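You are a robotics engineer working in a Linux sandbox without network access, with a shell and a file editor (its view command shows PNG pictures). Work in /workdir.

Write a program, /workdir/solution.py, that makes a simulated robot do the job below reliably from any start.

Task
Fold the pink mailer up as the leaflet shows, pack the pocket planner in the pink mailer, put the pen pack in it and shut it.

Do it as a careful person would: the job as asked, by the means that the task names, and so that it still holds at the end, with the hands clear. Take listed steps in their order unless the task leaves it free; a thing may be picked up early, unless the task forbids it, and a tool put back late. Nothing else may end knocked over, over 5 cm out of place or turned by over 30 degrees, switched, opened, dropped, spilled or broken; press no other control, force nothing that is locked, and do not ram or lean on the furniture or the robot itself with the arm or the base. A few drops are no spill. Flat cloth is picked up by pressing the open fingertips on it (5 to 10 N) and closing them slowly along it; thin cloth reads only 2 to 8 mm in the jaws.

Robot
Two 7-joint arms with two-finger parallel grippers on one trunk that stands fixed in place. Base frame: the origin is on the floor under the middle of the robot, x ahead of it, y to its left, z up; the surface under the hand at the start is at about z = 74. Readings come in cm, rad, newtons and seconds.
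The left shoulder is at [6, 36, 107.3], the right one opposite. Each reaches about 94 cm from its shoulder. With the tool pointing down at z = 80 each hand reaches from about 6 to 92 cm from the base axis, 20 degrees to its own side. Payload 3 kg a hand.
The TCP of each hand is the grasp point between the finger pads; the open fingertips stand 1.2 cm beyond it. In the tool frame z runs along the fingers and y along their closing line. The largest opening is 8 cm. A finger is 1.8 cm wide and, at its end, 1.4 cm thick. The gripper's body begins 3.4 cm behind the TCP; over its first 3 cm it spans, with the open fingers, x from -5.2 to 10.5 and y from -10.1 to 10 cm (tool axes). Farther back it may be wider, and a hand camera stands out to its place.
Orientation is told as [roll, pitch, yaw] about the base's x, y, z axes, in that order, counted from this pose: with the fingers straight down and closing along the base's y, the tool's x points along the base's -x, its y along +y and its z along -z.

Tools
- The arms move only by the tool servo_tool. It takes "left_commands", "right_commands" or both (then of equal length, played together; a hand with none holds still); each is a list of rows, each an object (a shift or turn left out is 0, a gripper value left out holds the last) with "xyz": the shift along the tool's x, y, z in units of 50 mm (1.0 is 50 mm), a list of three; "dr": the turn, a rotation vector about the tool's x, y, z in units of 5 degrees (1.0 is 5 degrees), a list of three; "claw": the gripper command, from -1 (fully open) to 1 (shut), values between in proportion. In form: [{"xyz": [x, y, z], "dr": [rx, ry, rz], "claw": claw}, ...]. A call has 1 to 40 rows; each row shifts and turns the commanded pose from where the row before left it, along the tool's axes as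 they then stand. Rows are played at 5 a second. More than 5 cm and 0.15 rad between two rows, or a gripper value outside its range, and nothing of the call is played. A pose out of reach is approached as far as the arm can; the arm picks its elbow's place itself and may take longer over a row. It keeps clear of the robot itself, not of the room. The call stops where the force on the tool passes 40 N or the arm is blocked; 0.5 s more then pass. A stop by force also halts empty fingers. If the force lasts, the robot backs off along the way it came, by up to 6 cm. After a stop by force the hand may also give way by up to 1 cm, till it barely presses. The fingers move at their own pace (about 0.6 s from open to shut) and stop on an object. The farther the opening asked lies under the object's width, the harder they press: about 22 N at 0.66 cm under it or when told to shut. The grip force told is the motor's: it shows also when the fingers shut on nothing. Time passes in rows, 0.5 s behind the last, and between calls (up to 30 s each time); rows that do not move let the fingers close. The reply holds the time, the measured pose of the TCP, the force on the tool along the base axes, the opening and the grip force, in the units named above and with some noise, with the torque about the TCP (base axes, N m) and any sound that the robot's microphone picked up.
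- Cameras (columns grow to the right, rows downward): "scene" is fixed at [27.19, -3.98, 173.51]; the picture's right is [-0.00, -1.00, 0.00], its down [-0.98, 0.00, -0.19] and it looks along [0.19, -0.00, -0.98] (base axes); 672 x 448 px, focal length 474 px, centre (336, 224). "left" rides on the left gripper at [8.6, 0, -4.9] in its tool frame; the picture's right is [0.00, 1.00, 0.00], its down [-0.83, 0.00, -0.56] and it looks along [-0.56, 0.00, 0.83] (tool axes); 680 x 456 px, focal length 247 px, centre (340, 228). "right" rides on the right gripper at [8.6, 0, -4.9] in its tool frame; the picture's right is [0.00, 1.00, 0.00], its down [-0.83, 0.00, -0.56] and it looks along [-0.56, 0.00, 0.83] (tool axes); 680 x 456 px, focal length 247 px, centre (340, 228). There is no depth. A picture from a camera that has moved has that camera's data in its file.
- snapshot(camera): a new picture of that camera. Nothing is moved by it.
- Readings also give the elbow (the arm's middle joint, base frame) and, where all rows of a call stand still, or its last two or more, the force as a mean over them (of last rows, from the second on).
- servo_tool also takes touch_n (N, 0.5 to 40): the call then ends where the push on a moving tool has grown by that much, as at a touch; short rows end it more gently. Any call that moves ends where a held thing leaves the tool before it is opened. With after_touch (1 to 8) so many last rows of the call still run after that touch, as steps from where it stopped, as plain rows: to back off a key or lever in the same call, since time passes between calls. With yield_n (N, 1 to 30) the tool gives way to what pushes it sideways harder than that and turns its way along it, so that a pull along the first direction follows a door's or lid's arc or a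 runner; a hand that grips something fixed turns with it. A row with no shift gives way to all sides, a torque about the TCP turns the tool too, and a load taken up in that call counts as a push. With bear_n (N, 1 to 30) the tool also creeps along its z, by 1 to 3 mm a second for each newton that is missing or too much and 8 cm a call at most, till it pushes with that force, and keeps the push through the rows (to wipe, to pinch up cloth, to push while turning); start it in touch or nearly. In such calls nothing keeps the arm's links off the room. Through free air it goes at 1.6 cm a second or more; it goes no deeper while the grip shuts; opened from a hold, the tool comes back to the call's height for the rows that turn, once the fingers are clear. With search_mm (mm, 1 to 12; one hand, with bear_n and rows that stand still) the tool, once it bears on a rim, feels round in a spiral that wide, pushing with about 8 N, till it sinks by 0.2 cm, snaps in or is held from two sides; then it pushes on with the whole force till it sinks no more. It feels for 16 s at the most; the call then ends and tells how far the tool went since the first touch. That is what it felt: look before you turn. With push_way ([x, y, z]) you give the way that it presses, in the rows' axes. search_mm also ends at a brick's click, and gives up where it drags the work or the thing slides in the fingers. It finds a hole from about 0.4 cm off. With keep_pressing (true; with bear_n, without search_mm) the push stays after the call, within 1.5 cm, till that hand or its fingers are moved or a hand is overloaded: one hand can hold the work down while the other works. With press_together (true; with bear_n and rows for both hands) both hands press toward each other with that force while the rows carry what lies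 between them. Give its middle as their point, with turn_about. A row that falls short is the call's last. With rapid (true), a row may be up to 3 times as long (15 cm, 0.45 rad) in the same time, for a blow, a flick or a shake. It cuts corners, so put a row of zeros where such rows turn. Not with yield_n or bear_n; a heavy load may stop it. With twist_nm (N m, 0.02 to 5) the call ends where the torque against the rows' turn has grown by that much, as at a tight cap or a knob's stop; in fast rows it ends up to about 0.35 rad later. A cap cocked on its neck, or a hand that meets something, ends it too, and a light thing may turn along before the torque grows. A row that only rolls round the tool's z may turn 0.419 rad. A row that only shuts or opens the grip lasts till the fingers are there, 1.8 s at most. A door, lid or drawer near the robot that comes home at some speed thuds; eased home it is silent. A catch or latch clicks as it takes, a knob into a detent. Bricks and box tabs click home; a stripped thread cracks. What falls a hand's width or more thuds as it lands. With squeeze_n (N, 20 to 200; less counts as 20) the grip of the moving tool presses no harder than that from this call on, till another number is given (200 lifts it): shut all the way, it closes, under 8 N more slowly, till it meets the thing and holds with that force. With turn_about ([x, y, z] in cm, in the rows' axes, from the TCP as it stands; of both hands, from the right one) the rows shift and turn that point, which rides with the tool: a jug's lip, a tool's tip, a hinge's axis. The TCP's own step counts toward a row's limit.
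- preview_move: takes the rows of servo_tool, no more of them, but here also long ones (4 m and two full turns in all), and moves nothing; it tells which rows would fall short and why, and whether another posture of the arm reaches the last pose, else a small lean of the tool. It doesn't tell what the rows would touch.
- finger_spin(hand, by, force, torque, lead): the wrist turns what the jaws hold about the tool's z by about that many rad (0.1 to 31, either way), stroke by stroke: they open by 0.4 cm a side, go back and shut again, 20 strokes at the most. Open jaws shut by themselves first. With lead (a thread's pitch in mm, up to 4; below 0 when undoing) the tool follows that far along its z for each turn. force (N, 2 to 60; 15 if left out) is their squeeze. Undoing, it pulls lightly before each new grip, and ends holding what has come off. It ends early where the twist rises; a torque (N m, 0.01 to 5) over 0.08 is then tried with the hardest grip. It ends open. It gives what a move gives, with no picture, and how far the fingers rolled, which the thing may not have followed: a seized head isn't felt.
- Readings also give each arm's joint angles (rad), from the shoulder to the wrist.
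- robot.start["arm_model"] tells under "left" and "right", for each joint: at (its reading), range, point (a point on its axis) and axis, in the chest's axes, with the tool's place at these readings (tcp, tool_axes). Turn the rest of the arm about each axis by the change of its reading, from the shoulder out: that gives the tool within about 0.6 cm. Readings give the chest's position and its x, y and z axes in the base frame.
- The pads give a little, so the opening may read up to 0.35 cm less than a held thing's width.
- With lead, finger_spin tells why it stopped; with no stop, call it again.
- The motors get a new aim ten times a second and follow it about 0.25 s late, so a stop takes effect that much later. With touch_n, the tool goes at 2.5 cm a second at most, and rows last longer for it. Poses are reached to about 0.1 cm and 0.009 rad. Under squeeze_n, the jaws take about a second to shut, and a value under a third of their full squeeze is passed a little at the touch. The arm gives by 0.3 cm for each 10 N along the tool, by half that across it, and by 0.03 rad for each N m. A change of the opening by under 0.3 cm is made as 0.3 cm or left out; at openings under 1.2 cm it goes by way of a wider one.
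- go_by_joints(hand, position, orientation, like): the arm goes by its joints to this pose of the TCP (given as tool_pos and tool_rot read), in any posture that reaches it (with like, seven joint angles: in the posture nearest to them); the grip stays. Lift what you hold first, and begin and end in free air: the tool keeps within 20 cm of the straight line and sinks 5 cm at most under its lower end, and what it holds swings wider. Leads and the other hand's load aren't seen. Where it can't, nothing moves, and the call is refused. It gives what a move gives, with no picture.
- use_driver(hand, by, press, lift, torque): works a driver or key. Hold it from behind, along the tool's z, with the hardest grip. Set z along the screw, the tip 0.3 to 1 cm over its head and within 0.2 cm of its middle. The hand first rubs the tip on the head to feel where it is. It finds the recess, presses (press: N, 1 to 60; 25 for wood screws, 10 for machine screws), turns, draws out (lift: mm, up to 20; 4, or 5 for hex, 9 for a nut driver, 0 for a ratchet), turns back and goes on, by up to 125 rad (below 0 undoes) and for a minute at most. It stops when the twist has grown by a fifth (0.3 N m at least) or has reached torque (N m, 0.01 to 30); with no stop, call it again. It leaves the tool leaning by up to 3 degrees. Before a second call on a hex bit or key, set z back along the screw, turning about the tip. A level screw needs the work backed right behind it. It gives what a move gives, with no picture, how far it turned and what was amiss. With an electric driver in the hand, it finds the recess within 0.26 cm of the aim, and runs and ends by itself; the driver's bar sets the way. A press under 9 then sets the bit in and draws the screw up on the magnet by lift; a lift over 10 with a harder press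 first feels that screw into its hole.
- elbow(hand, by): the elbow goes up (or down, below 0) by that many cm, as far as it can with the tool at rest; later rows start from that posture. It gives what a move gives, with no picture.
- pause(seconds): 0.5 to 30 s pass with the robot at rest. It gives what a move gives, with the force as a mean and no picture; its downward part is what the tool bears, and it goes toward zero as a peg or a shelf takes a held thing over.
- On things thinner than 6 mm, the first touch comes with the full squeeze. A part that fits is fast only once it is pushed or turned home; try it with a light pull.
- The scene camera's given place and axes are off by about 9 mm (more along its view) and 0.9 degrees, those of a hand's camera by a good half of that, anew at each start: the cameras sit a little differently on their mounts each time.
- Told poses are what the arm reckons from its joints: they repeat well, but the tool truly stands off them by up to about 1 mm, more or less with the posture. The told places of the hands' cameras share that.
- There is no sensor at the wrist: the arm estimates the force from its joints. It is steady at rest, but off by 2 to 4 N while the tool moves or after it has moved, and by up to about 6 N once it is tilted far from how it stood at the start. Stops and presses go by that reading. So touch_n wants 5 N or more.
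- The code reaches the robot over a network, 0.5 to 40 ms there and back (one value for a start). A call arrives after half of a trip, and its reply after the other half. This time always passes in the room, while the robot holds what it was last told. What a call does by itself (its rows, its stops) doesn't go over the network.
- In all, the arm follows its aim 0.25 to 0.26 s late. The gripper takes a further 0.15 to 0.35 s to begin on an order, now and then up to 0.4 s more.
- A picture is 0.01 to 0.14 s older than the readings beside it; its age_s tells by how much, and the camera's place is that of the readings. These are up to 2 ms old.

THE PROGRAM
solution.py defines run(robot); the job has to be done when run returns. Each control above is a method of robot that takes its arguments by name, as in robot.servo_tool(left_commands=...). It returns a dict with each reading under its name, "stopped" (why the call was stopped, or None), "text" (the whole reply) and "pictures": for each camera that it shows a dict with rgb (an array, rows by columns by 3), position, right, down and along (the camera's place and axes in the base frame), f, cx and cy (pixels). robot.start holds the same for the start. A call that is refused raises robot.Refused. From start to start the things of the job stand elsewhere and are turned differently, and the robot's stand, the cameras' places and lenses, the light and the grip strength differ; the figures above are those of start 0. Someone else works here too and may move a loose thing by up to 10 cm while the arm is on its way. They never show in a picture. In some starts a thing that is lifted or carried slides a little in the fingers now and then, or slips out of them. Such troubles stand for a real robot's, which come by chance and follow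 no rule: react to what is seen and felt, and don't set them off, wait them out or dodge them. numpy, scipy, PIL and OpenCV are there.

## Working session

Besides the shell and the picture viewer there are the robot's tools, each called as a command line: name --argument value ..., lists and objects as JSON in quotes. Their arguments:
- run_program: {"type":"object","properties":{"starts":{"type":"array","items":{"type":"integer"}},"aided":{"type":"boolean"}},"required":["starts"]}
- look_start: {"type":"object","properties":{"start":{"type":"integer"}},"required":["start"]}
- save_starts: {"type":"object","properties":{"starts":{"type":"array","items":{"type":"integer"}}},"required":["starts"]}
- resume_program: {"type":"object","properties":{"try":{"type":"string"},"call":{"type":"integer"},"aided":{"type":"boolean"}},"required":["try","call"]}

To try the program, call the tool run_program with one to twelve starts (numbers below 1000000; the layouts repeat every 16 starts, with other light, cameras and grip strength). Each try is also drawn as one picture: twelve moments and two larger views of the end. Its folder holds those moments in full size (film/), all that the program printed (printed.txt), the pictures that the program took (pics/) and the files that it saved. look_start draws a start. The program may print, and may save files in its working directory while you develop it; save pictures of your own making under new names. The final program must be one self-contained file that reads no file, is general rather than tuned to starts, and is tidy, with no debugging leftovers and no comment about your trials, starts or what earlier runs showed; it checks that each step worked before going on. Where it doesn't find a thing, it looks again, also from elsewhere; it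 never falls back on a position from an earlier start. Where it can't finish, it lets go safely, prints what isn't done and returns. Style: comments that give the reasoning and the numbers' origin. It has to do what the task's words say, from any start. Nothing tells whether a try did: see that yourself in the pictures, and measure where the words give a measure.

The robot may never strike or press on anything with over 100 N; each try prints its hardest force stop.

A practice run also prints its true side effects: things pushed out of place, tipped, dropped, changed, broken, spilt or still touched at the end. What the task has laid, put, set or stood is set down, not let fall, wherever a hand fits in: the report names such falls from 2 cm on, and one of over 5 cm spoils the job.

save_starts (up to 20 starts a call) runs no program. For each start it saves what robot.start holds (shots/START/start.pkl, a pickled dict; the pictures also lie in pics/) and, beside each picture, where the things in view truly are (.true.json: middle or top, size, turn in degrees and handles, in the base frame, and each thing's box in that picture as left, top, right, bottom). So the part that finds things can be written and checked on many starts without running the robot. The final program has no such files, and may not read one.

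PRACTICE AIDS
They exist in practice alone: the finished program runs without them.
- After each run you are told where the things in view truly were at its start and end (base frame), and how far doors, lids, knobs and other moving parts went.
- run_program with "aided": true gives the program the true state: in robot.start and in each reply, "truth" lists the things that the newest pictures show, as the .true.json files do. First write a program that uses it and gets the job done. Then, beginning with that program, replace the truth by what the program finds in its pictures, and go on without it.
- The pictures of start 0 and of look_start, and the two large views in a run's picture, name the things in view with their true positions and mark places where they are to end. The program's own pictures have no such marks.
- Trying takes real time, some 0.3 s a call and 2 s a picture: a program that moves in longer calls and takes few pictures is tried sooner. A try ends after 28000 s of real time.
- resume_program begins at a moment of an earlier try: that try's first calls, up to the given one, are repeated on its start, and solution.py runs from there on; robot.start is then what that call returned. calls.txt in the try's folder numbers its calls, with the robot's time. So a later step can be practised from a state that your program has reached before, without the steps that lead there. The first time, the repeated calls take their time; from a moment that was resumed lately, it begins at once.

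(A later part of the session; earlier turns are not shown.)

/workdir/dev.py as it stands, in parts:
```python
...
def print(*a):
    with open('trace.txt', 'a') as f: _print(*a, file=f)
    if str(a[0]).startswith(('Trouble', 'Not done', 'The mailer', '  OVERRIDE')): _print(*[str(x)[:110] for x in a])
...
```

```bash
cd /workdir; rm -rf p_105; cp -r p p_105; cat > tr.py <<'EOF'
"""tr.py RUN first last : trace lines"""
import sys,glob,re
d=glob.glob('runs/%s'%sys.argv[1])[0]; on=False
for l in open(d+'/trace.txt'):
    m=re.match(r'\s+(?:#|NOTE |look |confirm )(\d+)',l)
    if m: on=int(sys.argv[2])<=int(m[1])<=int(sys.argv[3])
    if on: print(l.rstrip()[:170])
EOF
for s in 120 121 122 123 124 125 126 127 128 131; do echo "== $s"; grep -E "NOTE|REFUSED|Trouble|raising the front|  look|confirm" runs/105_start$s/trace.txt | grep -v -i "click" | cut -c1-110; done
```

```text
== 120
raising the front wall #32-113 
Trouble while raising the front wall: front stands at 2 degrees.
raising the front wall #114-143 
  look 197 True [ 0.03 -0.08 -0.01] L 5/1
  look 201 True [-0.08 -0.08 -0.03] F 87/83
  REFUSED 209 go_by_joints was refused: it found no way there; nothing moved  [38.66 31.3  86.82] [-2.    1.09
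  look 225 True [-0.08 -0.07 -0.04] f+ 95/90
  look 245 True [ 0.04 -0.07 -0.01] b- 93/89
  look 254 True [-0.01 -0.02  0.04] f- 94/90
== 121
  NOTE 62 STOP stopped in row 29 (left hand): the force on the tool passed its limit at 40 N (the reading
raising the front wall #31-62 
Trouble while raising the front wall: stopped in row 29 (left hand): the force on the tool passed its limit at
raising the front wall #69-119 
  NOTE 153 STOP stopped in row 5 (right hand): the force on the tool passed its limit at 40 N (the reading
Trouble while creasing the walls: stopped in row 5 (right hand): the force on the tool passed its limit at 40 
  REFUSED 207 go_by_joints was refused: it found no way there; nothing moved  [38.45 33.92 86.82] [-2.09  1.12
  look 214 True [-0.04  0.06  0.08] b+ 92/87
  look 223 True [-0.06 -0.12 -0.03] f+ 96/90
  look 243 True [ 0.02 -0.1  -0.03] b- 93/88
  look 252 True [ 0.03 -0.15  0.02] f- 96/90
== 122
  NOTE 76 STOP stopped in row 8 (right hand): the force on the tool passed its limit at 40 N (the reading
raising the front wall #36-76 
Trouble while raising the front wall: stopped in row 8 (right hand): the force on the tool passed its limit at
raising the front wall #83-113 
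  confirm 120 0.99 [-0.01  0.3   0.04]
  REFUSED 178 go_by_joints was refused: it found no way there; nothing moved  [39.   31.28 86.82] [-1.98  1.03
  look 185 True [-0.07  0.13 -0.01] b+ 93/88
  look 194 True [-0.09  0.06 -0.08] f+ 97/90
  look 214 True [-0.05 -0.02 -0.05] b- 94/89
  look 223 True [-0.07  0.12 -0.  ] f- 95/90
  NOTE 250 STOP stopped in row 5 (left hand): the force on the tool passed its limit at 41 N (the readings
  look 274 True [-0.23 -0.07 -0.25]
== 123
raising the front wall #33-101 
Trouble while raising the front wall: front stands at 3 degrees.
raising the front wall #102-132 
  NOTE 164 STOP stopped in row 5 (right hand): the force on the tool passed its limit at 40 N (the reading
Trouble while creasing the walls: stopped in row 5 (right hand): the force on the tool passed its limit at 40 
  REFUSED 217 go_by_joints was refused: it found no way there; nothing moved  [38.41 30.87 86.82] [-2.01  1.12
  look 224 True [-0.11  0.07 -0.04] b+ 93/88
  look 226 True [-0.1   0.03 -0.07] f+ 4/-5
  look 233 True [-0.17 -0.07 -0.13] L 5/0 f+ 94/89
  look 253 True [-0.14 -0.01  0.  ] b- 94/89
  look 262 True [-0.2  -0.06  0.06] f- 95/89
  look 274 True [-0.18 -0.1  -0.03] L 5/0
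  look 298 True [-0.13  0.05 -0.11] L 3/-1
== 124
raising the front wall #32-118 
Trouble while raising the front wall: front stands at 3 degrees.
raising the front wall #119-149 
  REFUSED 216 go_by_joints was refused: it found no way there; nothing moved  [38.77 32.43 86.82] [-2.03  1.07
  look 223 True [-0.16 -0.01  0.  ] b+ 96/87
  look 232 True [-0.16 -0.11 -0.05] f+ 95/90
  look 252 True [-0.12 -0.08  0.01] b- 92/88
  look 261 True [-0.14  0.01  0.03] f- 94/89
  NOTE 288 STOP stopped in row 5 (left hand): the force on the tool passed its limit at 47 N (the readings
  NOTE 289 STOP stopped in row 3 (left hand): the force on the tool passed its limit at 40 N (the readings
  NOTE 324 STOP stopped in row 7 (right hand): the force on the tool passed its limit at 40 N (the reading
== 125
raising the front wall #32-96 
  NOTE 127 STOP stopped in row 5 (right hand): the force on the tool passed its limit at 40 N (the reading
Trouble while creasing the walls: stopped in row 5 (right hand): the force on the tool passed its limit at 40 
  REFUSED 181 go_by_joints was refused: it found no way there; nothing moved  [38.35 30.91 86.82] [-2.01  1.13
  look 188 True [-0.17 -0.11 -0.04] b+ 92/88
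  look 197 True [-0.17 -0.13 -0.1 ] f+ 93/88
  look 217 True [-0.13 -0.26 -0.03] b- 93/88
  look 226 True [-0.1  -0.28  0.05] f- 93/88
  NOTE 254 STOP stopped in row 3 (left hand): the force on the tool passed its limit at 40 N (the readings
  look 262 True [-0.25 -0.17 -0.19]
  confirm 317 0.57 [-0.22 -0.1  -0.06]
== 126
raising the front wall #37-106 
  REFUSED 172 go_by_joints was refused: it found no way there; nothing moved  [38.79 31.   86.82] [-1.99  1.07
  look 179 True [-0.09 -0.02 -0.03] b+ 96/87
  look 188 True [-0.1  -0.16 -0.01] f+ 94/90
  look 217 True [-0.03  0.09  0.04] f- 94/90
  NOTE 244 STOP stopped in row 6 (left hand): the force on the tool passed its limit at 45 N (the readings
  NOTE 245 STOP stopped in row 3 (left hand): the force on the tool passed its limit at 40 N (the readings
  look 253 True [-0.1  -0.18 -0.02] L 3/-1
  NOTE 277 STOP stopped in row 2 (right hand): the force on the tool passed its limit at 40 N (the reading
  confirm 331 0.60 [-0.04  0.04  0.01]
  NOTE 446 STOP stopped in row 8 (right hand): the force on the tool changed by as much as was asked; the 
Trouble while raising the lid: stopped in row 8 (right hand): the force on the tool changed by as much as was 
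== 127
  NOTE 44 STOP stopped in row 29 (right hand): the force on the tool passed its limit at 40 N (the readin
raising the front wall #32-44 
Trouble while raising the front wall: stopped in row 29 (right hand): the force on the tool passed its limit a
raising the front wall #51-156 
  look 209 True [0.04 0.12 0.07] L 5/0
  look 213 True [0.03 0.1  0.07] L 5/0 F 87/83
  REFUSED 221 go_by_joints was refused: it found no way there; nothing moved  [38.99 31.34 86.82] [-1.98  1.04
  look 228 True [-0.15  0.11 -0.12] b+ 96/87
  look 237 True [-0.11  0.06 -0.15] f+ 97/90
  look 257 True [0.09 0.08 0.04] b- 93/89
  look 266 True [-0.05  0.15  0.07] f- 97/91
  NOTE 293 STOP stopped in row 6 (left hand): the force on the tool passed its limit at 40 N (the readings
  NOTE 294 STOP stopped in row 3 (left hand): the force on the tool passed its limit at 40 N (the readings
== 128
raising the front wall #32-79 
Trouble while raising the front wall: front stands at 2 degrees.
raising the front wall #80-109 
  look 167 True [-0.   -0.12  0.02] F 88/83
  REFUSED 175 go_by_joints was refused: it found no way there; nothing moved  [36.64 31.04 86.82] [-2.13  1.35
  look 182 True [-0.03  0.02  0.05] b+ 96/88
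  look 191 True [-0.02 -0.15 -0.  ] f+ 94/90
  NOTE 248 STOP stopped in row 3 (left hand): the force on the tool passed its limit at 40 N (the readings
  look 257 True [-0.08 -0.17 -0.09] L 4/-1
== 131
raising the front wall #31-98 
  look 163 True [-0.15 -0.27 -0.11]
  REFUSED 164 go_by_joints was refused: it found no way there; nothing moved  [38.71 31.04 86.82] [-1.99  1.08
  look 200 True [-0.06 -0.04  0.03] b- 94/89
  look 209 True [-0.01 -0.03  0.05] f- 95/89
  look 221 True [-0.15 -0.31 -0.1 ]
```

```bash
cd /workdir; for a in "120 94 104" "120 124 134" "123 82 92" "128 60 70" "131 79 89"; do set -- $a; echo "== $1"; python tr.py 105_start$1 $2 $3 | sed -E 's/ R\[[^]]*\] F\[([^]]*)\] g[0-9.]*/ RF[\1]/'; done
```

```text
== 120
   #94 L[-0.0 -20.2 15.0] F[-1 -2 1] g6.50 RF[2 0 8] M[0.0 -0.1 0.1] 0 t0
   #95 L[-0.0 -20.2 15.0] F[-1 -2 1] g6.50 RF[5 3 17] M[0.0 -0.1 0.1] 0 t0
   #96 L[-0.0 -20.2 15.0] F[-1 -2 1] g6.50 RF[6 5 21] M[0.0 -0.1 0.1] 0 t0
   #97 L[-0.0 -20.2 15.0] F[-1 -2 1] g6.50 RF[7 4 25] M[0.0 -0.1 0.1] 0 t0
   #99 L[0.2 -13.1 1.0] F[-1 -2 1] g6.50 RF[7 3 25] M[0.1 -0.0 0.1] 0 t0
   #100 L[0.1 -12.5 0.5] F[-1 -15 5] g6.45 RF[7 4 24] M[0.0 0.0 0.1] 0 t0
   #101 L[0.2 -12.4 0.8] F[1 -12 -0] g6.50 RF[6 4 24] M[0.0 0.0 0.1] 0 t0 F=6
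   #102 L[-0.0 -12.1 0.9] F[-2 -15 -0] g6.50 RF[5 6 25] M[0.0 0.1 0.1] 0 t0 F=10
   #103 L[0.1 -8.9 3.5] F[0 -3 -1] g6.50 RF[5 6 25] M[0.0 0.1 0.1] 0 t0 F=2
   #104 L[0.0 -3.5 3.6] F[1 -2 -1] g6.50 RF[4 5 24] M[0.0 0.1 0.1] 0 t0
== 120
   #124 L[-0.1 -20.2 15.0] F[0 -1 -0] g6.50 RF[1 1 12] M[0.1 -0.1 0.1] 0 t0
   #125 L[-0.1 -20.2 15.0] F[0 -1 0] g6.50 RF[4 3 20] M[0.1 -0.1 0.1] 0 t0
   #126 L[-0.1 -20.2 15.0] F[0 -1 0] g6.50 RF[5 5 23] M[0.1 -0.1 0.1] 0 t0
   #127 L[-0.1 -20.2 15.0] F[0 -1 -0] g6.50 RF[6 5 25] M[0.1 -0.1 0.1] 0 t0
   #129 L[0.2 -13.1 1.0] F[1 -2 1] g6.50 RF[6 5 25] M[0.0 -0.0 0.1] 0 t0
   #130 L[0.2 -12.6 0.5] F[-0 -14 4] g6.47 RF[5 5 25] M[0.0 -0.0 0.1] 0 t0
   #131 L[0.2 -12.5 0.8] F[1 -11 0] g6.50 RF[5 5 25] M[0.0 -0.0 0.1] 0 t0 F=8
   #132 L[0.0 -12.1 0.8] F[0 -13 -0] g6.50 RF[5 6 25] M[0.0 -0.0 0.1] 0 t0 F=11
   #133 L[0.0 -9.0 3.5] F[1 -4 -3] g6.50 RF[4 5 25] M[0.0 -0.0 0.2] -1 t0 F=54
   #134 L[-0.0 -3.6 3.6] F[0 -4 1] g6.47 RF[4 5 24] M[0.0 -0.0 0.1] -1 t0 F=123
== 123
   #82 L[0.0 -20.0 15.1] F[-1 -1 1] g6.48 RF[3 7 20] M[-0.0 -0.0 0.1] -0 t0
   #83 L[0.1 -20.0 15.1] F[-1 -1 1] g6.48 RF[4 8 24] M[-0.0 -0.0 0.1] -0 t0
   #84 L[0.1 -20.0 15.1] F[-1 -1 1] g6.48 RF[5 9 26] M[-0.0 -0.0 0.1] -0 t0
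   #85 L[0.1 -20.0 15.1] F[-1 -1 1] g6.48 RF[5 9 28] M[-0.0 -0.1 0.1] -0 t0
   #87 L[0.2 -13.0 1.0] F[1 -1 0] g6.48 RF[5 9 28] M[-0.0 -0.0 0.1] -0 t0
   #88 L[0.1 -12.6 0.5] F[-1 -13 3] g6.44 RF[5 9 27] M[-0.1 -0.0 0.1] -0 t0
   #89 L[0.1 -12.5 0.8] F[2 -12 -2] g6.44 RF[5 9 28] M[-0.1 -0.0 0.1] -0 t0 F=6
   #90 L[0.0 -12.2 0.8] F[-1 -16 0] g6.48 RF[5 9 28] M[-0.1 0.1 0.1] -0 t0
   #91 L[-0.0 -9.0 3.5] F[-3 -1 1] g6.48 RF[4 10 27] M[-0.1 0.1 0.1] -0 t0 F=3
   #92 L[-0.0 -3.5 3.6] F[-3 -1 0] g6.48 RF[4 9 27] M[-0.1 0.1 0.1] -0 t0
== 128
   #60 L[-0.1 -20.1 15.0] F[-1 -0 -2] g6.44 RF[1 2 8] M[-0.0 -0.0 0.1] 0 t0
   #61 L[-0.1 -20.1 15.0] F[-1 -0 -2] g6.44 RF[4 6 18] M[-0.0 -0.0 0.1] 0 t0
   #62 L[-0.0 -20.1 15.1] F[-1 -0 -2] g6.44 RF[6 7 24] M[-0.0 -0.0 0.1] 0 t0
   #63 L[-0.0 -20.1 15.1] F[-1 -0 -2] g6.44 RF[6 8 26] M[-0.0 -0.0 0.1] 0 t0
   #65 L[0.2 -13.0 1.0] F[-2 -1 -1] g6.44 RF[6 7 25] M[0.0 0.1 0.1] 0 t0
   #66 L[0.2 -12.6 0.4] F[-3 -13 4] g6.44 RF[6 8 25] M[0.0 -0.0 0.1] 0 t0
   #67 L[0.2 -12.5 0.8] F[-0 -12 -1] g6.44 RF[6 8 25] M[0.0 0.1 0.1] 0 t0 F=7
   #68 L[0.1 -12.2 0.8] F[-1 -15 -0] g6.47 RF[6 9 25] M[0.0 0.1 0.1] 0 t0 F=9
   #69 L[0.0 -8.9 3.6] F[-1 -2 -1] g6.44 RF[5 9 25] M[-0.1 0.2 0.1] 0 t0 F=3
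   #70 L[0.0 -3.5 3.6] F[0 -1 0] g6.44 RF[5 8 24] M[-0.1 0.1 0.1] 0 t0
== 131
   #79 L[0.0 -20.1 15.0] F[0 2 2] g6.50 RF[1 3 17] M[-0.1 -0.3 0.1] -0 t0
   #80 L[0.0 -20.0 15.0] F[0 2 2] g6.50 RF[5 4 24] M[-0.1 -0.3 0.1] -0 t0
   #81 L[0.0 -20.1 15.0] F[0 2 2] g6.50 RF[6 5 26] M[-0.2 -0.3 0.1] -0 t0
   #82 L[0.0 -20.0 15.0] F[0 2 2] g6.50 RF[6 6 28] M[-0.2 -0.3 0.1] -0 t0
   #84 L[0.2 -13.1 1.0] F[2 4 2] g6.50 RF[6 6 29] M[-0.1 -0.1 0.1] -0 t0
   #85 L[0.1 -12.6 0.5] F[2 -11 4] g6.45 RF[6 6 28] M[-0.1 -0.1 0.1] -0 t0
   #86 L[0.1 -12.5 0.8] F[2 -8 0] g6.48 RF[4 4 28] M[-0.1 -0.1 0.1] 1 t0 F=6
   #87 L[-0.1 -12.2 0.8] F[-1 -9 -0] g6.52 RF[4 5 28] M[-0.1 0.0 0.1] -0 t0
   #88 L[-0.0 -9.1 3.5] F[-1 1 -0] g6.50 RF[4 8 28] M[-0.1 0.0 0.1] -0 t0 F=54
   #89 L[-0.1 -3.6 3.6] F[-2 1 4] g6.47 RF[4 6 28] M[-0.1 0.0 0.1] -0 t0 F=123
```

```bash
cd /workdir; for a in "121 59 62" "122 73 76" "127 42 44"  "121 146 153" "125 121 127" "131 123 133"; do set -- $a; echo "== $1"; python tr.py 105_start$1 $2 $3 | grep "#"; done
```

```text
== 121
   #60 L[-14.6 -7.2 0.8] F[-1 0 0] g0.00 R[8.9 22.7 1.1] F[0 -1 -1] g0.00 M[0.0 0.1 0.2] 0 t0
   #61 L[-14.6 -7.3 0.2] F[-1 1 -0] g0.00 R[8.9 22.8 0.4] F[1 -1 -1] g0.00 M[0.0 0.1 0.2] 0 t0
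   #62 L[-18.7 6.2 0.1] F[-4 -2 6] g0.78 R[19.1 12.1 0.3] F[4 -2 5] g0.00 M[-1.4 2.1 0.2] -37 t0
raising the front wall #31-62
== 122
   #73 L[0.2 -12.6 0.4] F[-1 -15 4] g6.45 R[-0.0 2.5 0.6] F[9 6 27] g6.01 M[-0.2 -0.1 0.1] 0 t0
   #74 L[0.2 -12.5 0.8] F[1 -14 1] g6.47 R[-0.1 2.5 0.6] F[9 7 27] g6.01 M[-0.2 0.0 0.1] 0 t0 F=7
   #75 L[-0.0 -12.2 0.8] F[-0 -14 0] g6.51 R[-0.1 2.5 0.6] F[9 10 28] g6.01 M[-0.2 0.0 0.1] 0 t0 F=10
   #76 L[-0.1 -12.4 1.8] F[0 -2 1] g6.49 R[-0.2 2.5 0.6] F[1 1 5] g5.98 M[-0.3 0.0 0.1] -1 t0 F=4
raising the front wall #36-76
== 127
   #42 L[8.8 22.7 0.8] F[-1 1 -0] g0.00 R[-14.6 -7.2 0.8] F[-1 1 -1] g0.00 M[-0.1 0.0 0.1] -0 t0
   #43 L[8.9 22.8 0.1] F[-1 0 1] g0.00 R[-14.6 -7.2 0.1] F[-0 1 1] g0.00 M[-0.1 0.0 0.1] -0 t0
   #44 L[26.4 29.7 0.2] F[-1 1 -2] g0.00 R[2.7 -0.1 0.2] F[-0 1 0] g0.00 M[4.8 2.2 0.1] 3 t0
raising the front wall #32-44
== 121
   #147 L[5.0 -5.5 2.8] F[-0 -2 3] g0.27 R[-18.5 -0.0 12.4] F[-2 0 0] g6.99 M[0.0 -0.0 0.2] -0 t0
   #148 L[5.0 -5.5 2.8] F[-0 -1 3] g0.27 R[-18.5 -0.0 1.2] F[-0 1 -1] g6.99 M[0.0 -0.0 0.2] -0 t0
   #149 L[5.0 -5.5 2.8] F[-1 -2 2] g0.27 R[-18.5 -0.1 0.4] F[-3 5 11] g6.99 M[0.0 -0.0 0.2] -0 t0
   #150 L[5.0 -5.5 2.8] F[-1 -3 2] g0.27 R[-18.5 -0.1 0.4] F[-5 8 21] g6.99 M[0.0 -0.0 0.2] -0 t0
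   #151 L[5.0 -5.5 2.8] F[-0 -3 1] g0.27 R[-18.5 -0.1 0.4] F[-5 9 23] g6.99 M[0.0 -0.0 0.2] -0 t0
   #152 L[5.1 -5.6 2.7] F[1 -4 -1] g2.49 R[-18.5 -0.1 0.4] F[-4 8 23] g6.99 M[0.0 0.1 0.2] -0 t0 F=73
   #153 L[9.9 -5.5 10.1] F[2 -0 1] g2.45 R[-18.4 -0.0 0.6] F[-1 1 -1] g6.99 M[0.1 0.4 0.2] 1 t0 F=38
creasing the walls #146-153
== 125
   #121 L[5.2 -5.6 2.7] F[0 -1 4] g0.25 R[-18.5 0.0 12.5] F[0 -2 1] g7.00 M[0.2 -0.2 0.2] -0 t0
   #122 L[5.2 -5.6 2.7] F[-0 -2 3] g0.25 R[-18.5 0.0 1.2] F[1 -2 0] g7.00 M[0.2 -0.2 0.2] -0 t0
   #123 L[5.2 -5.6 2.7] F[0 -2 2] g0.25 R[-18.5 0.1 0.4] F[-1 3 13] g7.00 M[0.2 -0.2 0.2] -0 t0
   #124 L[5.2 -5.6 2.7] F[0 -3 2] g0.25 R[-18.5 0.1 0.4] F[-3 6 22] g7.00 M[0.2 -0.2 0.2] -0 t0
   #125 L[5.2 -5.6 2.7] F[0 -3 1] g0.25 R[-18.5 0.1 0.4] F[-3 7 25] g7.00 M[0.2 -0.2 0.2] -0 t0
   #126 L[5.2 -5.6 2.7] F[0 -3 0] g2.49 R[-18.5 0.0 0.4] F[-3 7 24] g7.00 M[0.2 -0.2 0.3] -0 t1 F=75
   #127 L[9.6 -5.6 10.0] F[1 1 1] g2.46 R[-18.3 0.1 0.4] F[1 2 5] g7.00 M[0.2 0.0 0.2] 1 t0 F=38
creasing the walls #120-127
== 131
   #124 L[5.1 -5.5 2.7] F[-5 -1 6] g0.27 R[-18.5 -0.0 12.5] F[-0 -1 1] g7.00 M[0.0 -0.0 0.2] -0 t0
   #125 L[5.1 -5.5 2.7] F[-4 -1 6] g0.27 R[-18.5 0.0 1.2] F[0 -1 1] g7.00 M[0.0 -0.0 0.2] -0 t0
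   #126 L[5.1 -5.5 2.7] F[-4 -1 5] g0.27 R[-18.5 0.0 0.4] F[-0 3 13] g7.01 M[0.0 -0.0 0.2] -0 t0
   #127 L[5.1 -5.5 2.7] F[-4 -2 4] g0.27 R[-18.5 0.0 0.4] F[-2 7 22] g7.01 M[0.0 -0.0 0.2] -0 t0
   #128 L[5.1 -5.5 2.7] F[-4 -2 4] g0.27 R[-18.5 0.0 0.4] F[-3 8 27] g7.01 M[0.0 -0.0 0.2] -0 t0
   #129 L[5.1 -5.4 2.6] F[-3 -2 2] g2.49 R[-18.5 0.0 0.4] F[-3 8 27] g7.01 M[0.0 0.1 0.2] -0 t0 F=75
   #130 L[18.7 -6.0 14.8] F[-3 2 2] g2.46 R[-18.4 -0.0 0.4] F[-3 8 26] g7.00 M[0.1 0.3 0.2] 1 t0
   #132 L[14.0 4.0 27.0] F[-2 1 1] g5.96 R[-18.4 -0.1 0.4] F[-2 7 26] g7.00 M[0.2 0.3 0.2] 1 t0 F=38
```

```bash
cd /workdir; ls; wc -l p/*.py; cat p/a_base.py p/d_arms.py
```

```text
c1.py
c2.py
c3.py
cb.py
cb2.py
cb3.py
cb4.py
cl.py
dev.py
e1.py
e10.py
e11.py
e12.py
e13.py
e14.py
e15.py
e16.py
e17.py
e18.py
e19.py
e2.py
e20.py
e21.py
e22.py
e23.py
e24.py
e25.py
e26.py
e27.py
e28.py
e29.py
e3.py
e30.py
e31.py
e32.py
e33.py
e34.py
e35.py
e36.py
e37.py
e38.py
e39.py
e4.py
e40.py
e5.py
e6.py
e7.py
e8.py
e9.py
ed.py
ev.py
ev2.py
ev3.py
f_walls_old.py
fit2.py
fit3.py
fit4.py
fitmeet.py
g1.py
g2.py
g3.py
g4.py
g5.py
g6.py
g7.py
gh.py
kin.py
last.sh
lib.py
lib0.py
lib1.py
lib2.py
meet2.pkl
mk.py
mysim.py
o1.py
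o2.py
o3.py
o4.py
o5.py
o6.py
ov.py
ov2.py
ov3.py
ov4.py
ov5.py
p
p_091
p_105
pics
rect.py
runs
s1.pkl
s1.py
s2.pkl
s3.pkl
shots
solution.py
st1.py
st2.py
st3.py
st4.py
start0
t1.py
t10.py
t11.py
t12.py
t13.py
t14.py
t15.py
t16.py
t2.py
t3.py
t4.py
t5.py
t6.py
t7.py
t8.py
t9.py
t9b.py
tile.py
tr.py
v
vis.py
x1.py
x2.py
x3.py
x4.py
x4g.py
x5.py
   99 p/a_base.py
   99 p/b_shapes.py
  232 p/c_vision.py
  163 p/d_arms.py
  131 p/e_worker.py
  399 p/f_walls.py
  291 p/g_lid.py
   42 p/h_run.py
 1456 total
import cv2
import numpy as np
from scipy import ndimage
from scipy.optimize import least_squares
from scipy.spatial.transform import Rotation

# ---------------------------------------------------------------- geometry
# Lengths are in cm and angles in degrees unless a name says otherwise.

TABLE = 74.0                    # height of the work top
HANDS = ('left', 'right')
DOWN = np.diag([-1., 1., -1.])  # the tool's axes where its orientation reads zero
TIP = 1.23                      # the fingertips stand this far beyond the TCP


class Trouble(Exception):
    """A step has not worked."""


def V(*values):
    return np.array(values, float)


def sin(angle):
    return np.sin(np.radians(angle))


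def cos(angle):
    return np.cos(np.radians(angle))


def turned(vector):
    """Rotation matrix of a rotation vector in degrees."""
    return cv2.Rodrigues(np.radians(V(*vector)))[0]


def Rx(angle):
    return turned((angle, 0, 0))


def Ry(angle):
    return turned((0, angle, 0))


def Rz(angle):
    return turned((0, 0, angle))


def wrap(angle):
    return (angle + 180) % 360 - 180


def azimuth(vector):
    return np.degrees(np.arctan2(vector[1], vector[0]))


def span(first, last, step):
    """From first to last in equal steps no longer than step."""
    return np.linspace(first, last, int(np.ceil(abs(last - first) / step - 1e-9)) + 1)


def blend(keys, step):
    """Values along the polyline through keys (the first left out), none changing by more than step."""
    keys = np.array(keys, float)
    return [a + (b - a) * t for a, b in zip(keys, keys[1:]) for t in span(0, 1, step / max(step, np.abs(b - a).max()))[1:]]


def axes(heading, lean=0, toward=None):
    """Tool axes: fingers down and camera toward heading, then leant by lean, by default to the camera's side."""
    toward = heading if toward is None else toward
    return Rz(toward) @ Ry(lean) @ Rz(heading - toward - 180) @ DOWN


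class Frame:
    """Axes in which moves are planned. Mirrored, it turns a move for one side of the mailer into that for the other."""

    def __init__(self, origin, matrix):
        self.origin, self.matrix = V(*origin), matrix

    def point(self, local):
        return self.origin + self.matrix @ V(*local)

    def local(self, point):
        return self.matrix.T @ (V(*point) - self.origin)

    def child(self, origin=(0, 0, 0), matrix=np.eye(3)):
        return Frame(self.point(origin), self.matrix @ matrix)

    def side(self, sign):
        return self.child(matrix=np.diag([sign, 1., 1.]))

    def __call__(self, place, tool, gap=None, spot=(0, 0, 0)):
        """Waypoint (TCP, axes, opening) that puts spot (tool axes, from between the fingertips) at place."""
        tcp = self.point(V(*place) - tool @ (V(*spot) + V(0, 0, TIP)))
        return tcp, self.matrix @ tool @ np.diag([1, np.sign(np.linalg.det(self.matrix)), 1]), gap


def on_table(x, y, yaw=0):
    return Frame((x, y, TABLE), Rz(yaw))


# ---------------------------------------------------------------- moving

OWN = {'left': 1, 'right': -1}          # the side that is a hand's own, of the robot and of the mailer
OTHER = {'left': 'right', 'right': 'left'}
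SHOULDER = {'left': V(6, 36, 107.3), 'right': V(6, -36, 107.3)}
ELBOW_OUT = {'left': 58, 'right': -38}  # y of an elbow that is kept out of the other arm's way
ELBOW_LIMIT = -39                       # the room's wall is close on the right: that elbow stays about as far in as its shoulder


def easy_heading(hand, place):
    """The camera's heading at which the last joint is in the middle of its range (a fit to the arm's model)."""
    return 180 - 50 * OWN[hand] + 1.3 * azimuth(place - SHOULDER[hand])


def twist(hand, waypoint):
    return abs(wrap(azimuth(waypoint[1][:, 0]) - easy_heading(hand, waypoint[0])))


def rotation_vector(matrix):
    return Rotation.from_matrix(matrix).as_rotvec(degrees=True)


class Arms:
    """Takes the hands through waypoints and keeps the newest reading."""

    def __init__(self, robot):
        self.robot, self.reading, self.model = robot, robot.start, robot.start['arm_model']
        self.aim = {hand: self.pose(hand) for hand in HANDS}
        self.clicks = 0

    def call(self, tool, **arguments):
        try:
            self.reading = self.reading | getattr(self.robot, tool)(**arguments)
        except self.robot.Refused as refusal:
            raise Trouble(f'{tool} was refused: {refusal}') from None
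        self.clicks += self.reading['text'].count('click')

    def pose(self, hand):
        return V(*self.reading[hand + '_tool_pos']), Rotation.from_euler('xyz', self.reading[hand + '_tool_rot']).as_matrix() @ DOWN

    def tip(self, hand, spot=(0, 0, 0)):
        place, tool = self.pose(hand)
        return place + tool @ (V(*spot) + V(0, 0, TIP))

    def gap(self, hand):
        return self.reading[hand + '_finger_gap']

    def load(self, hand):
        return self.reading[hand + '_wrist_force'][2]

    def pause(self, seconds):
        self.call('pause', seconds=seconds)

    def go(self, ways, step=4., turn=7.4, hold=0, loose=False, **options):
        """Straight through the waypoints, in rows of at most step and turn, and hold more rows at rest.

        Two hands keep pace with each other. A stop is trouble, unless the move is loose."""
        poses, rows = {hand: self.aim[hand] for hand in ways}, []
        for goals in zip(*ways.values()):
            legs = {hand: (place - poses[hand][0], rotation_vector(poses[hand][1].T @ tool), gap)
                    for hand, (place, tool, gap) in zip(ways, goals)}
            count = int(np.ceil(max(1, *(max(np.linalg.norm(shift) / step, np.linalg.norm(spin) / turn) - 1e-6
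                                         for shift, spin, _ in legs.values()))))
            for _ in range(count):
                row = {}
                for hand, (shift, spin, gap) in legs.items():
                    place, tool = poses[hand]
                    row[hand] = {'xyz': list(tool.T @ shift / count / 5), 'dr': list(spin / count / 5)}
                    if gap is not None:
                        row[hand]['claw'] = float(1 - gap / 4)
                    poses[hand] = place + shift / count, tool @ turned(spin / count)
                rows.append((row, dict(poses)))
        rows += [({hand: {} for hand in ways}, poses)] * hold
        for first in range(0, len(rows), 40):
            part = rows[first:first + 40]
            self.call('servo_tool', **{hand + '_commands': [row[hand] for row, _ in part] for hand in ways}, **options)
            self.aim.update(part[-1][1])
            if self.reading['stopped'] or 'out of reach' in self.reading['text']:
                self.aim.update({hand: self.pose(hand) for hand in ways})
                if not loose:
                    raise Trouble(self.reading['stopped'] or 'a pose is out of reach')
                break

    def move(self, hand, *way, **options):
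        self.go({hand: way}, **options)

    def shifted(self, hand, up=0, back=0, gap=None):
        """Waypoint above the present one, or behind it along the fingers."""
        place, tool = self.aim[hand]
        return place + V(0, 0, up) - back * tool[:, 2], tool, gap

    def press(self, hand, at, force):
        """Comes down till the hand bears this force; at(up) is its waypoint so far above where it should touch.

        The arm gives .03 cm to a newton along the fingers and half that across them."""
        self.move(hand, at(.8), hold=3)
        give, free, depth, missing = .015 * (1 + self.aim[hand][1][2, 2] ** 2), self.load(hand), 0, force
        for _ in range(6):
            depth += give * min(missing, 17)
            self.move(hand, at(-depth), step=.3, hold=3)
            missing = force - (self.load(hand) - free)
            if missing < 3:
                return
        raise Trouble(f'the {hand} hand finds nothing to press on')

    def forward(self, hand, joints):
        """TCP, tool axes and elbow at these joint angles."""
        arm, matrix, shift = self.model[hand], V(*self.reading['chest axes']).T, V(*self.reading['chest position'])
        turns = Rotation.from_rotvec(V(*arm['axis']) * (joints - arm['at'])[:, None]).as_matrix()
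        points = []
        for turn, point in zip(turns, V(*arm['point'])):
            points.append(shift + matrix @ point)
            shift, matrix = points[-1] - matrix @ turn @ point, matrix @ turn
        return shift + matrix @ arm['tcp'], matrix @ V(*arm['tool_axes']).T, points[3]

    def posture(self, hand, place, tool, out=False, near=None):
        """Joint angles for a pose, away from their limits: with the elbow upright or out, or close to near."""
        low, high = V(*self.model[hand]['range']).T

        def misfit(joints):
            at, matrix, elbow = self.forward(hand, joints)
            wish = .5 * (joints - near) if near is not None else .04 * (elbow[1] - ELBOW_OUT[hand]) if out else .3 * joints[2]
            return np.r_[2 * (at - place), rotation_vector(matrix @ tool.T), wish, ((2 * joints - low - high) / (high - low)) ** 9,
                         .3 * max(0, ELBOW_LIMIT - elbow[1]), .05 * joints[[0, 2, 4]]]

        # The search starts from an arm that points at the wrist, with the last joint in each third of its range.
        facing = -np.radians(azimuth(place - 20 * tool[:, 2] - SHOULDER[hand]))
        swing = out * {'left': 1.2, 'right': .5}[hand]
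        seeds = [near] if near is not None else [V(facing - swing, .5, swing, 1.9, 0, 1, last) for last in (-2.5, -.8, .9)]
        fits = [least_squares(misfit, np.clip(seed, low + .1, high - .1), bounds=(low + .05, high - .05), max_nfev=40, ftol=1e-4)
                for seed in seeds]
        return min(fits, key=lambda result: result.cost).x

    def by_joints(self, hand, place, tool, joints, loose):
        """Goes into a posture. Where the joints' way would bow over 3.5 cm off the straight line, it is split."""
        start, middle = self.aim[hand][0], (V(*self.reading[hand + '_joint angles']) + joints) / 2
        at, matrix, _ = self.forward(hand, middle)
        line = place - start
        on_line = start + line * np.clip((at - start) @ line / (line @ line + 1), .3, .7)
        if np.linalg.norm(at - on_line) > 3.5 and np.abs(joints - middle).max() > .15:
            self.by_joints(hand, on_line, matrix, self.posture(hand, on_line, matrix, near=middle), loose)
            return self.by_joints(hand, place, tool, joints, loose)
        try:
            self.call('go_by_joints', hand=hand, position=list(place), like=list(joints),
                      orientation=list(Rotation.from_matrix(tool @ DOWN).as_euler('xyz')))
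        except Trouble:     # it wants more room round the robot than rows do
            return self.move(hand, (place, tool, None), loose=loose)
        self.aim[hand] = self.pose(hand) if self.reading['stopped'] else (place, tool)
        if self.reading['stopped']:
            raise Trouble(self.reading['stopped'])

    def travel(self, hand, waypoint, out=False, loose=False):
        """Through free air into a chosen posture, since rows alone let the joints drift into their limits."""
        place, tool, gap = waypoint
        self.by_joints(hand, place, tool, self.posture(hand, place, tool, out), loose)
        if gap is not None and abs(gap - self.gap(hand)) > .2:
            self.move(hand, self.shifted(hand, gap=gap), loose=True)

    def elbow_out(self, hand):
        height = self.forward(hand, self.posture(hand, *self.aim[hand], out=True))[2][2]
        self.call('elbow', hand=hand, by=float(height - self.reading[hand + '_elbow'][2]))
```

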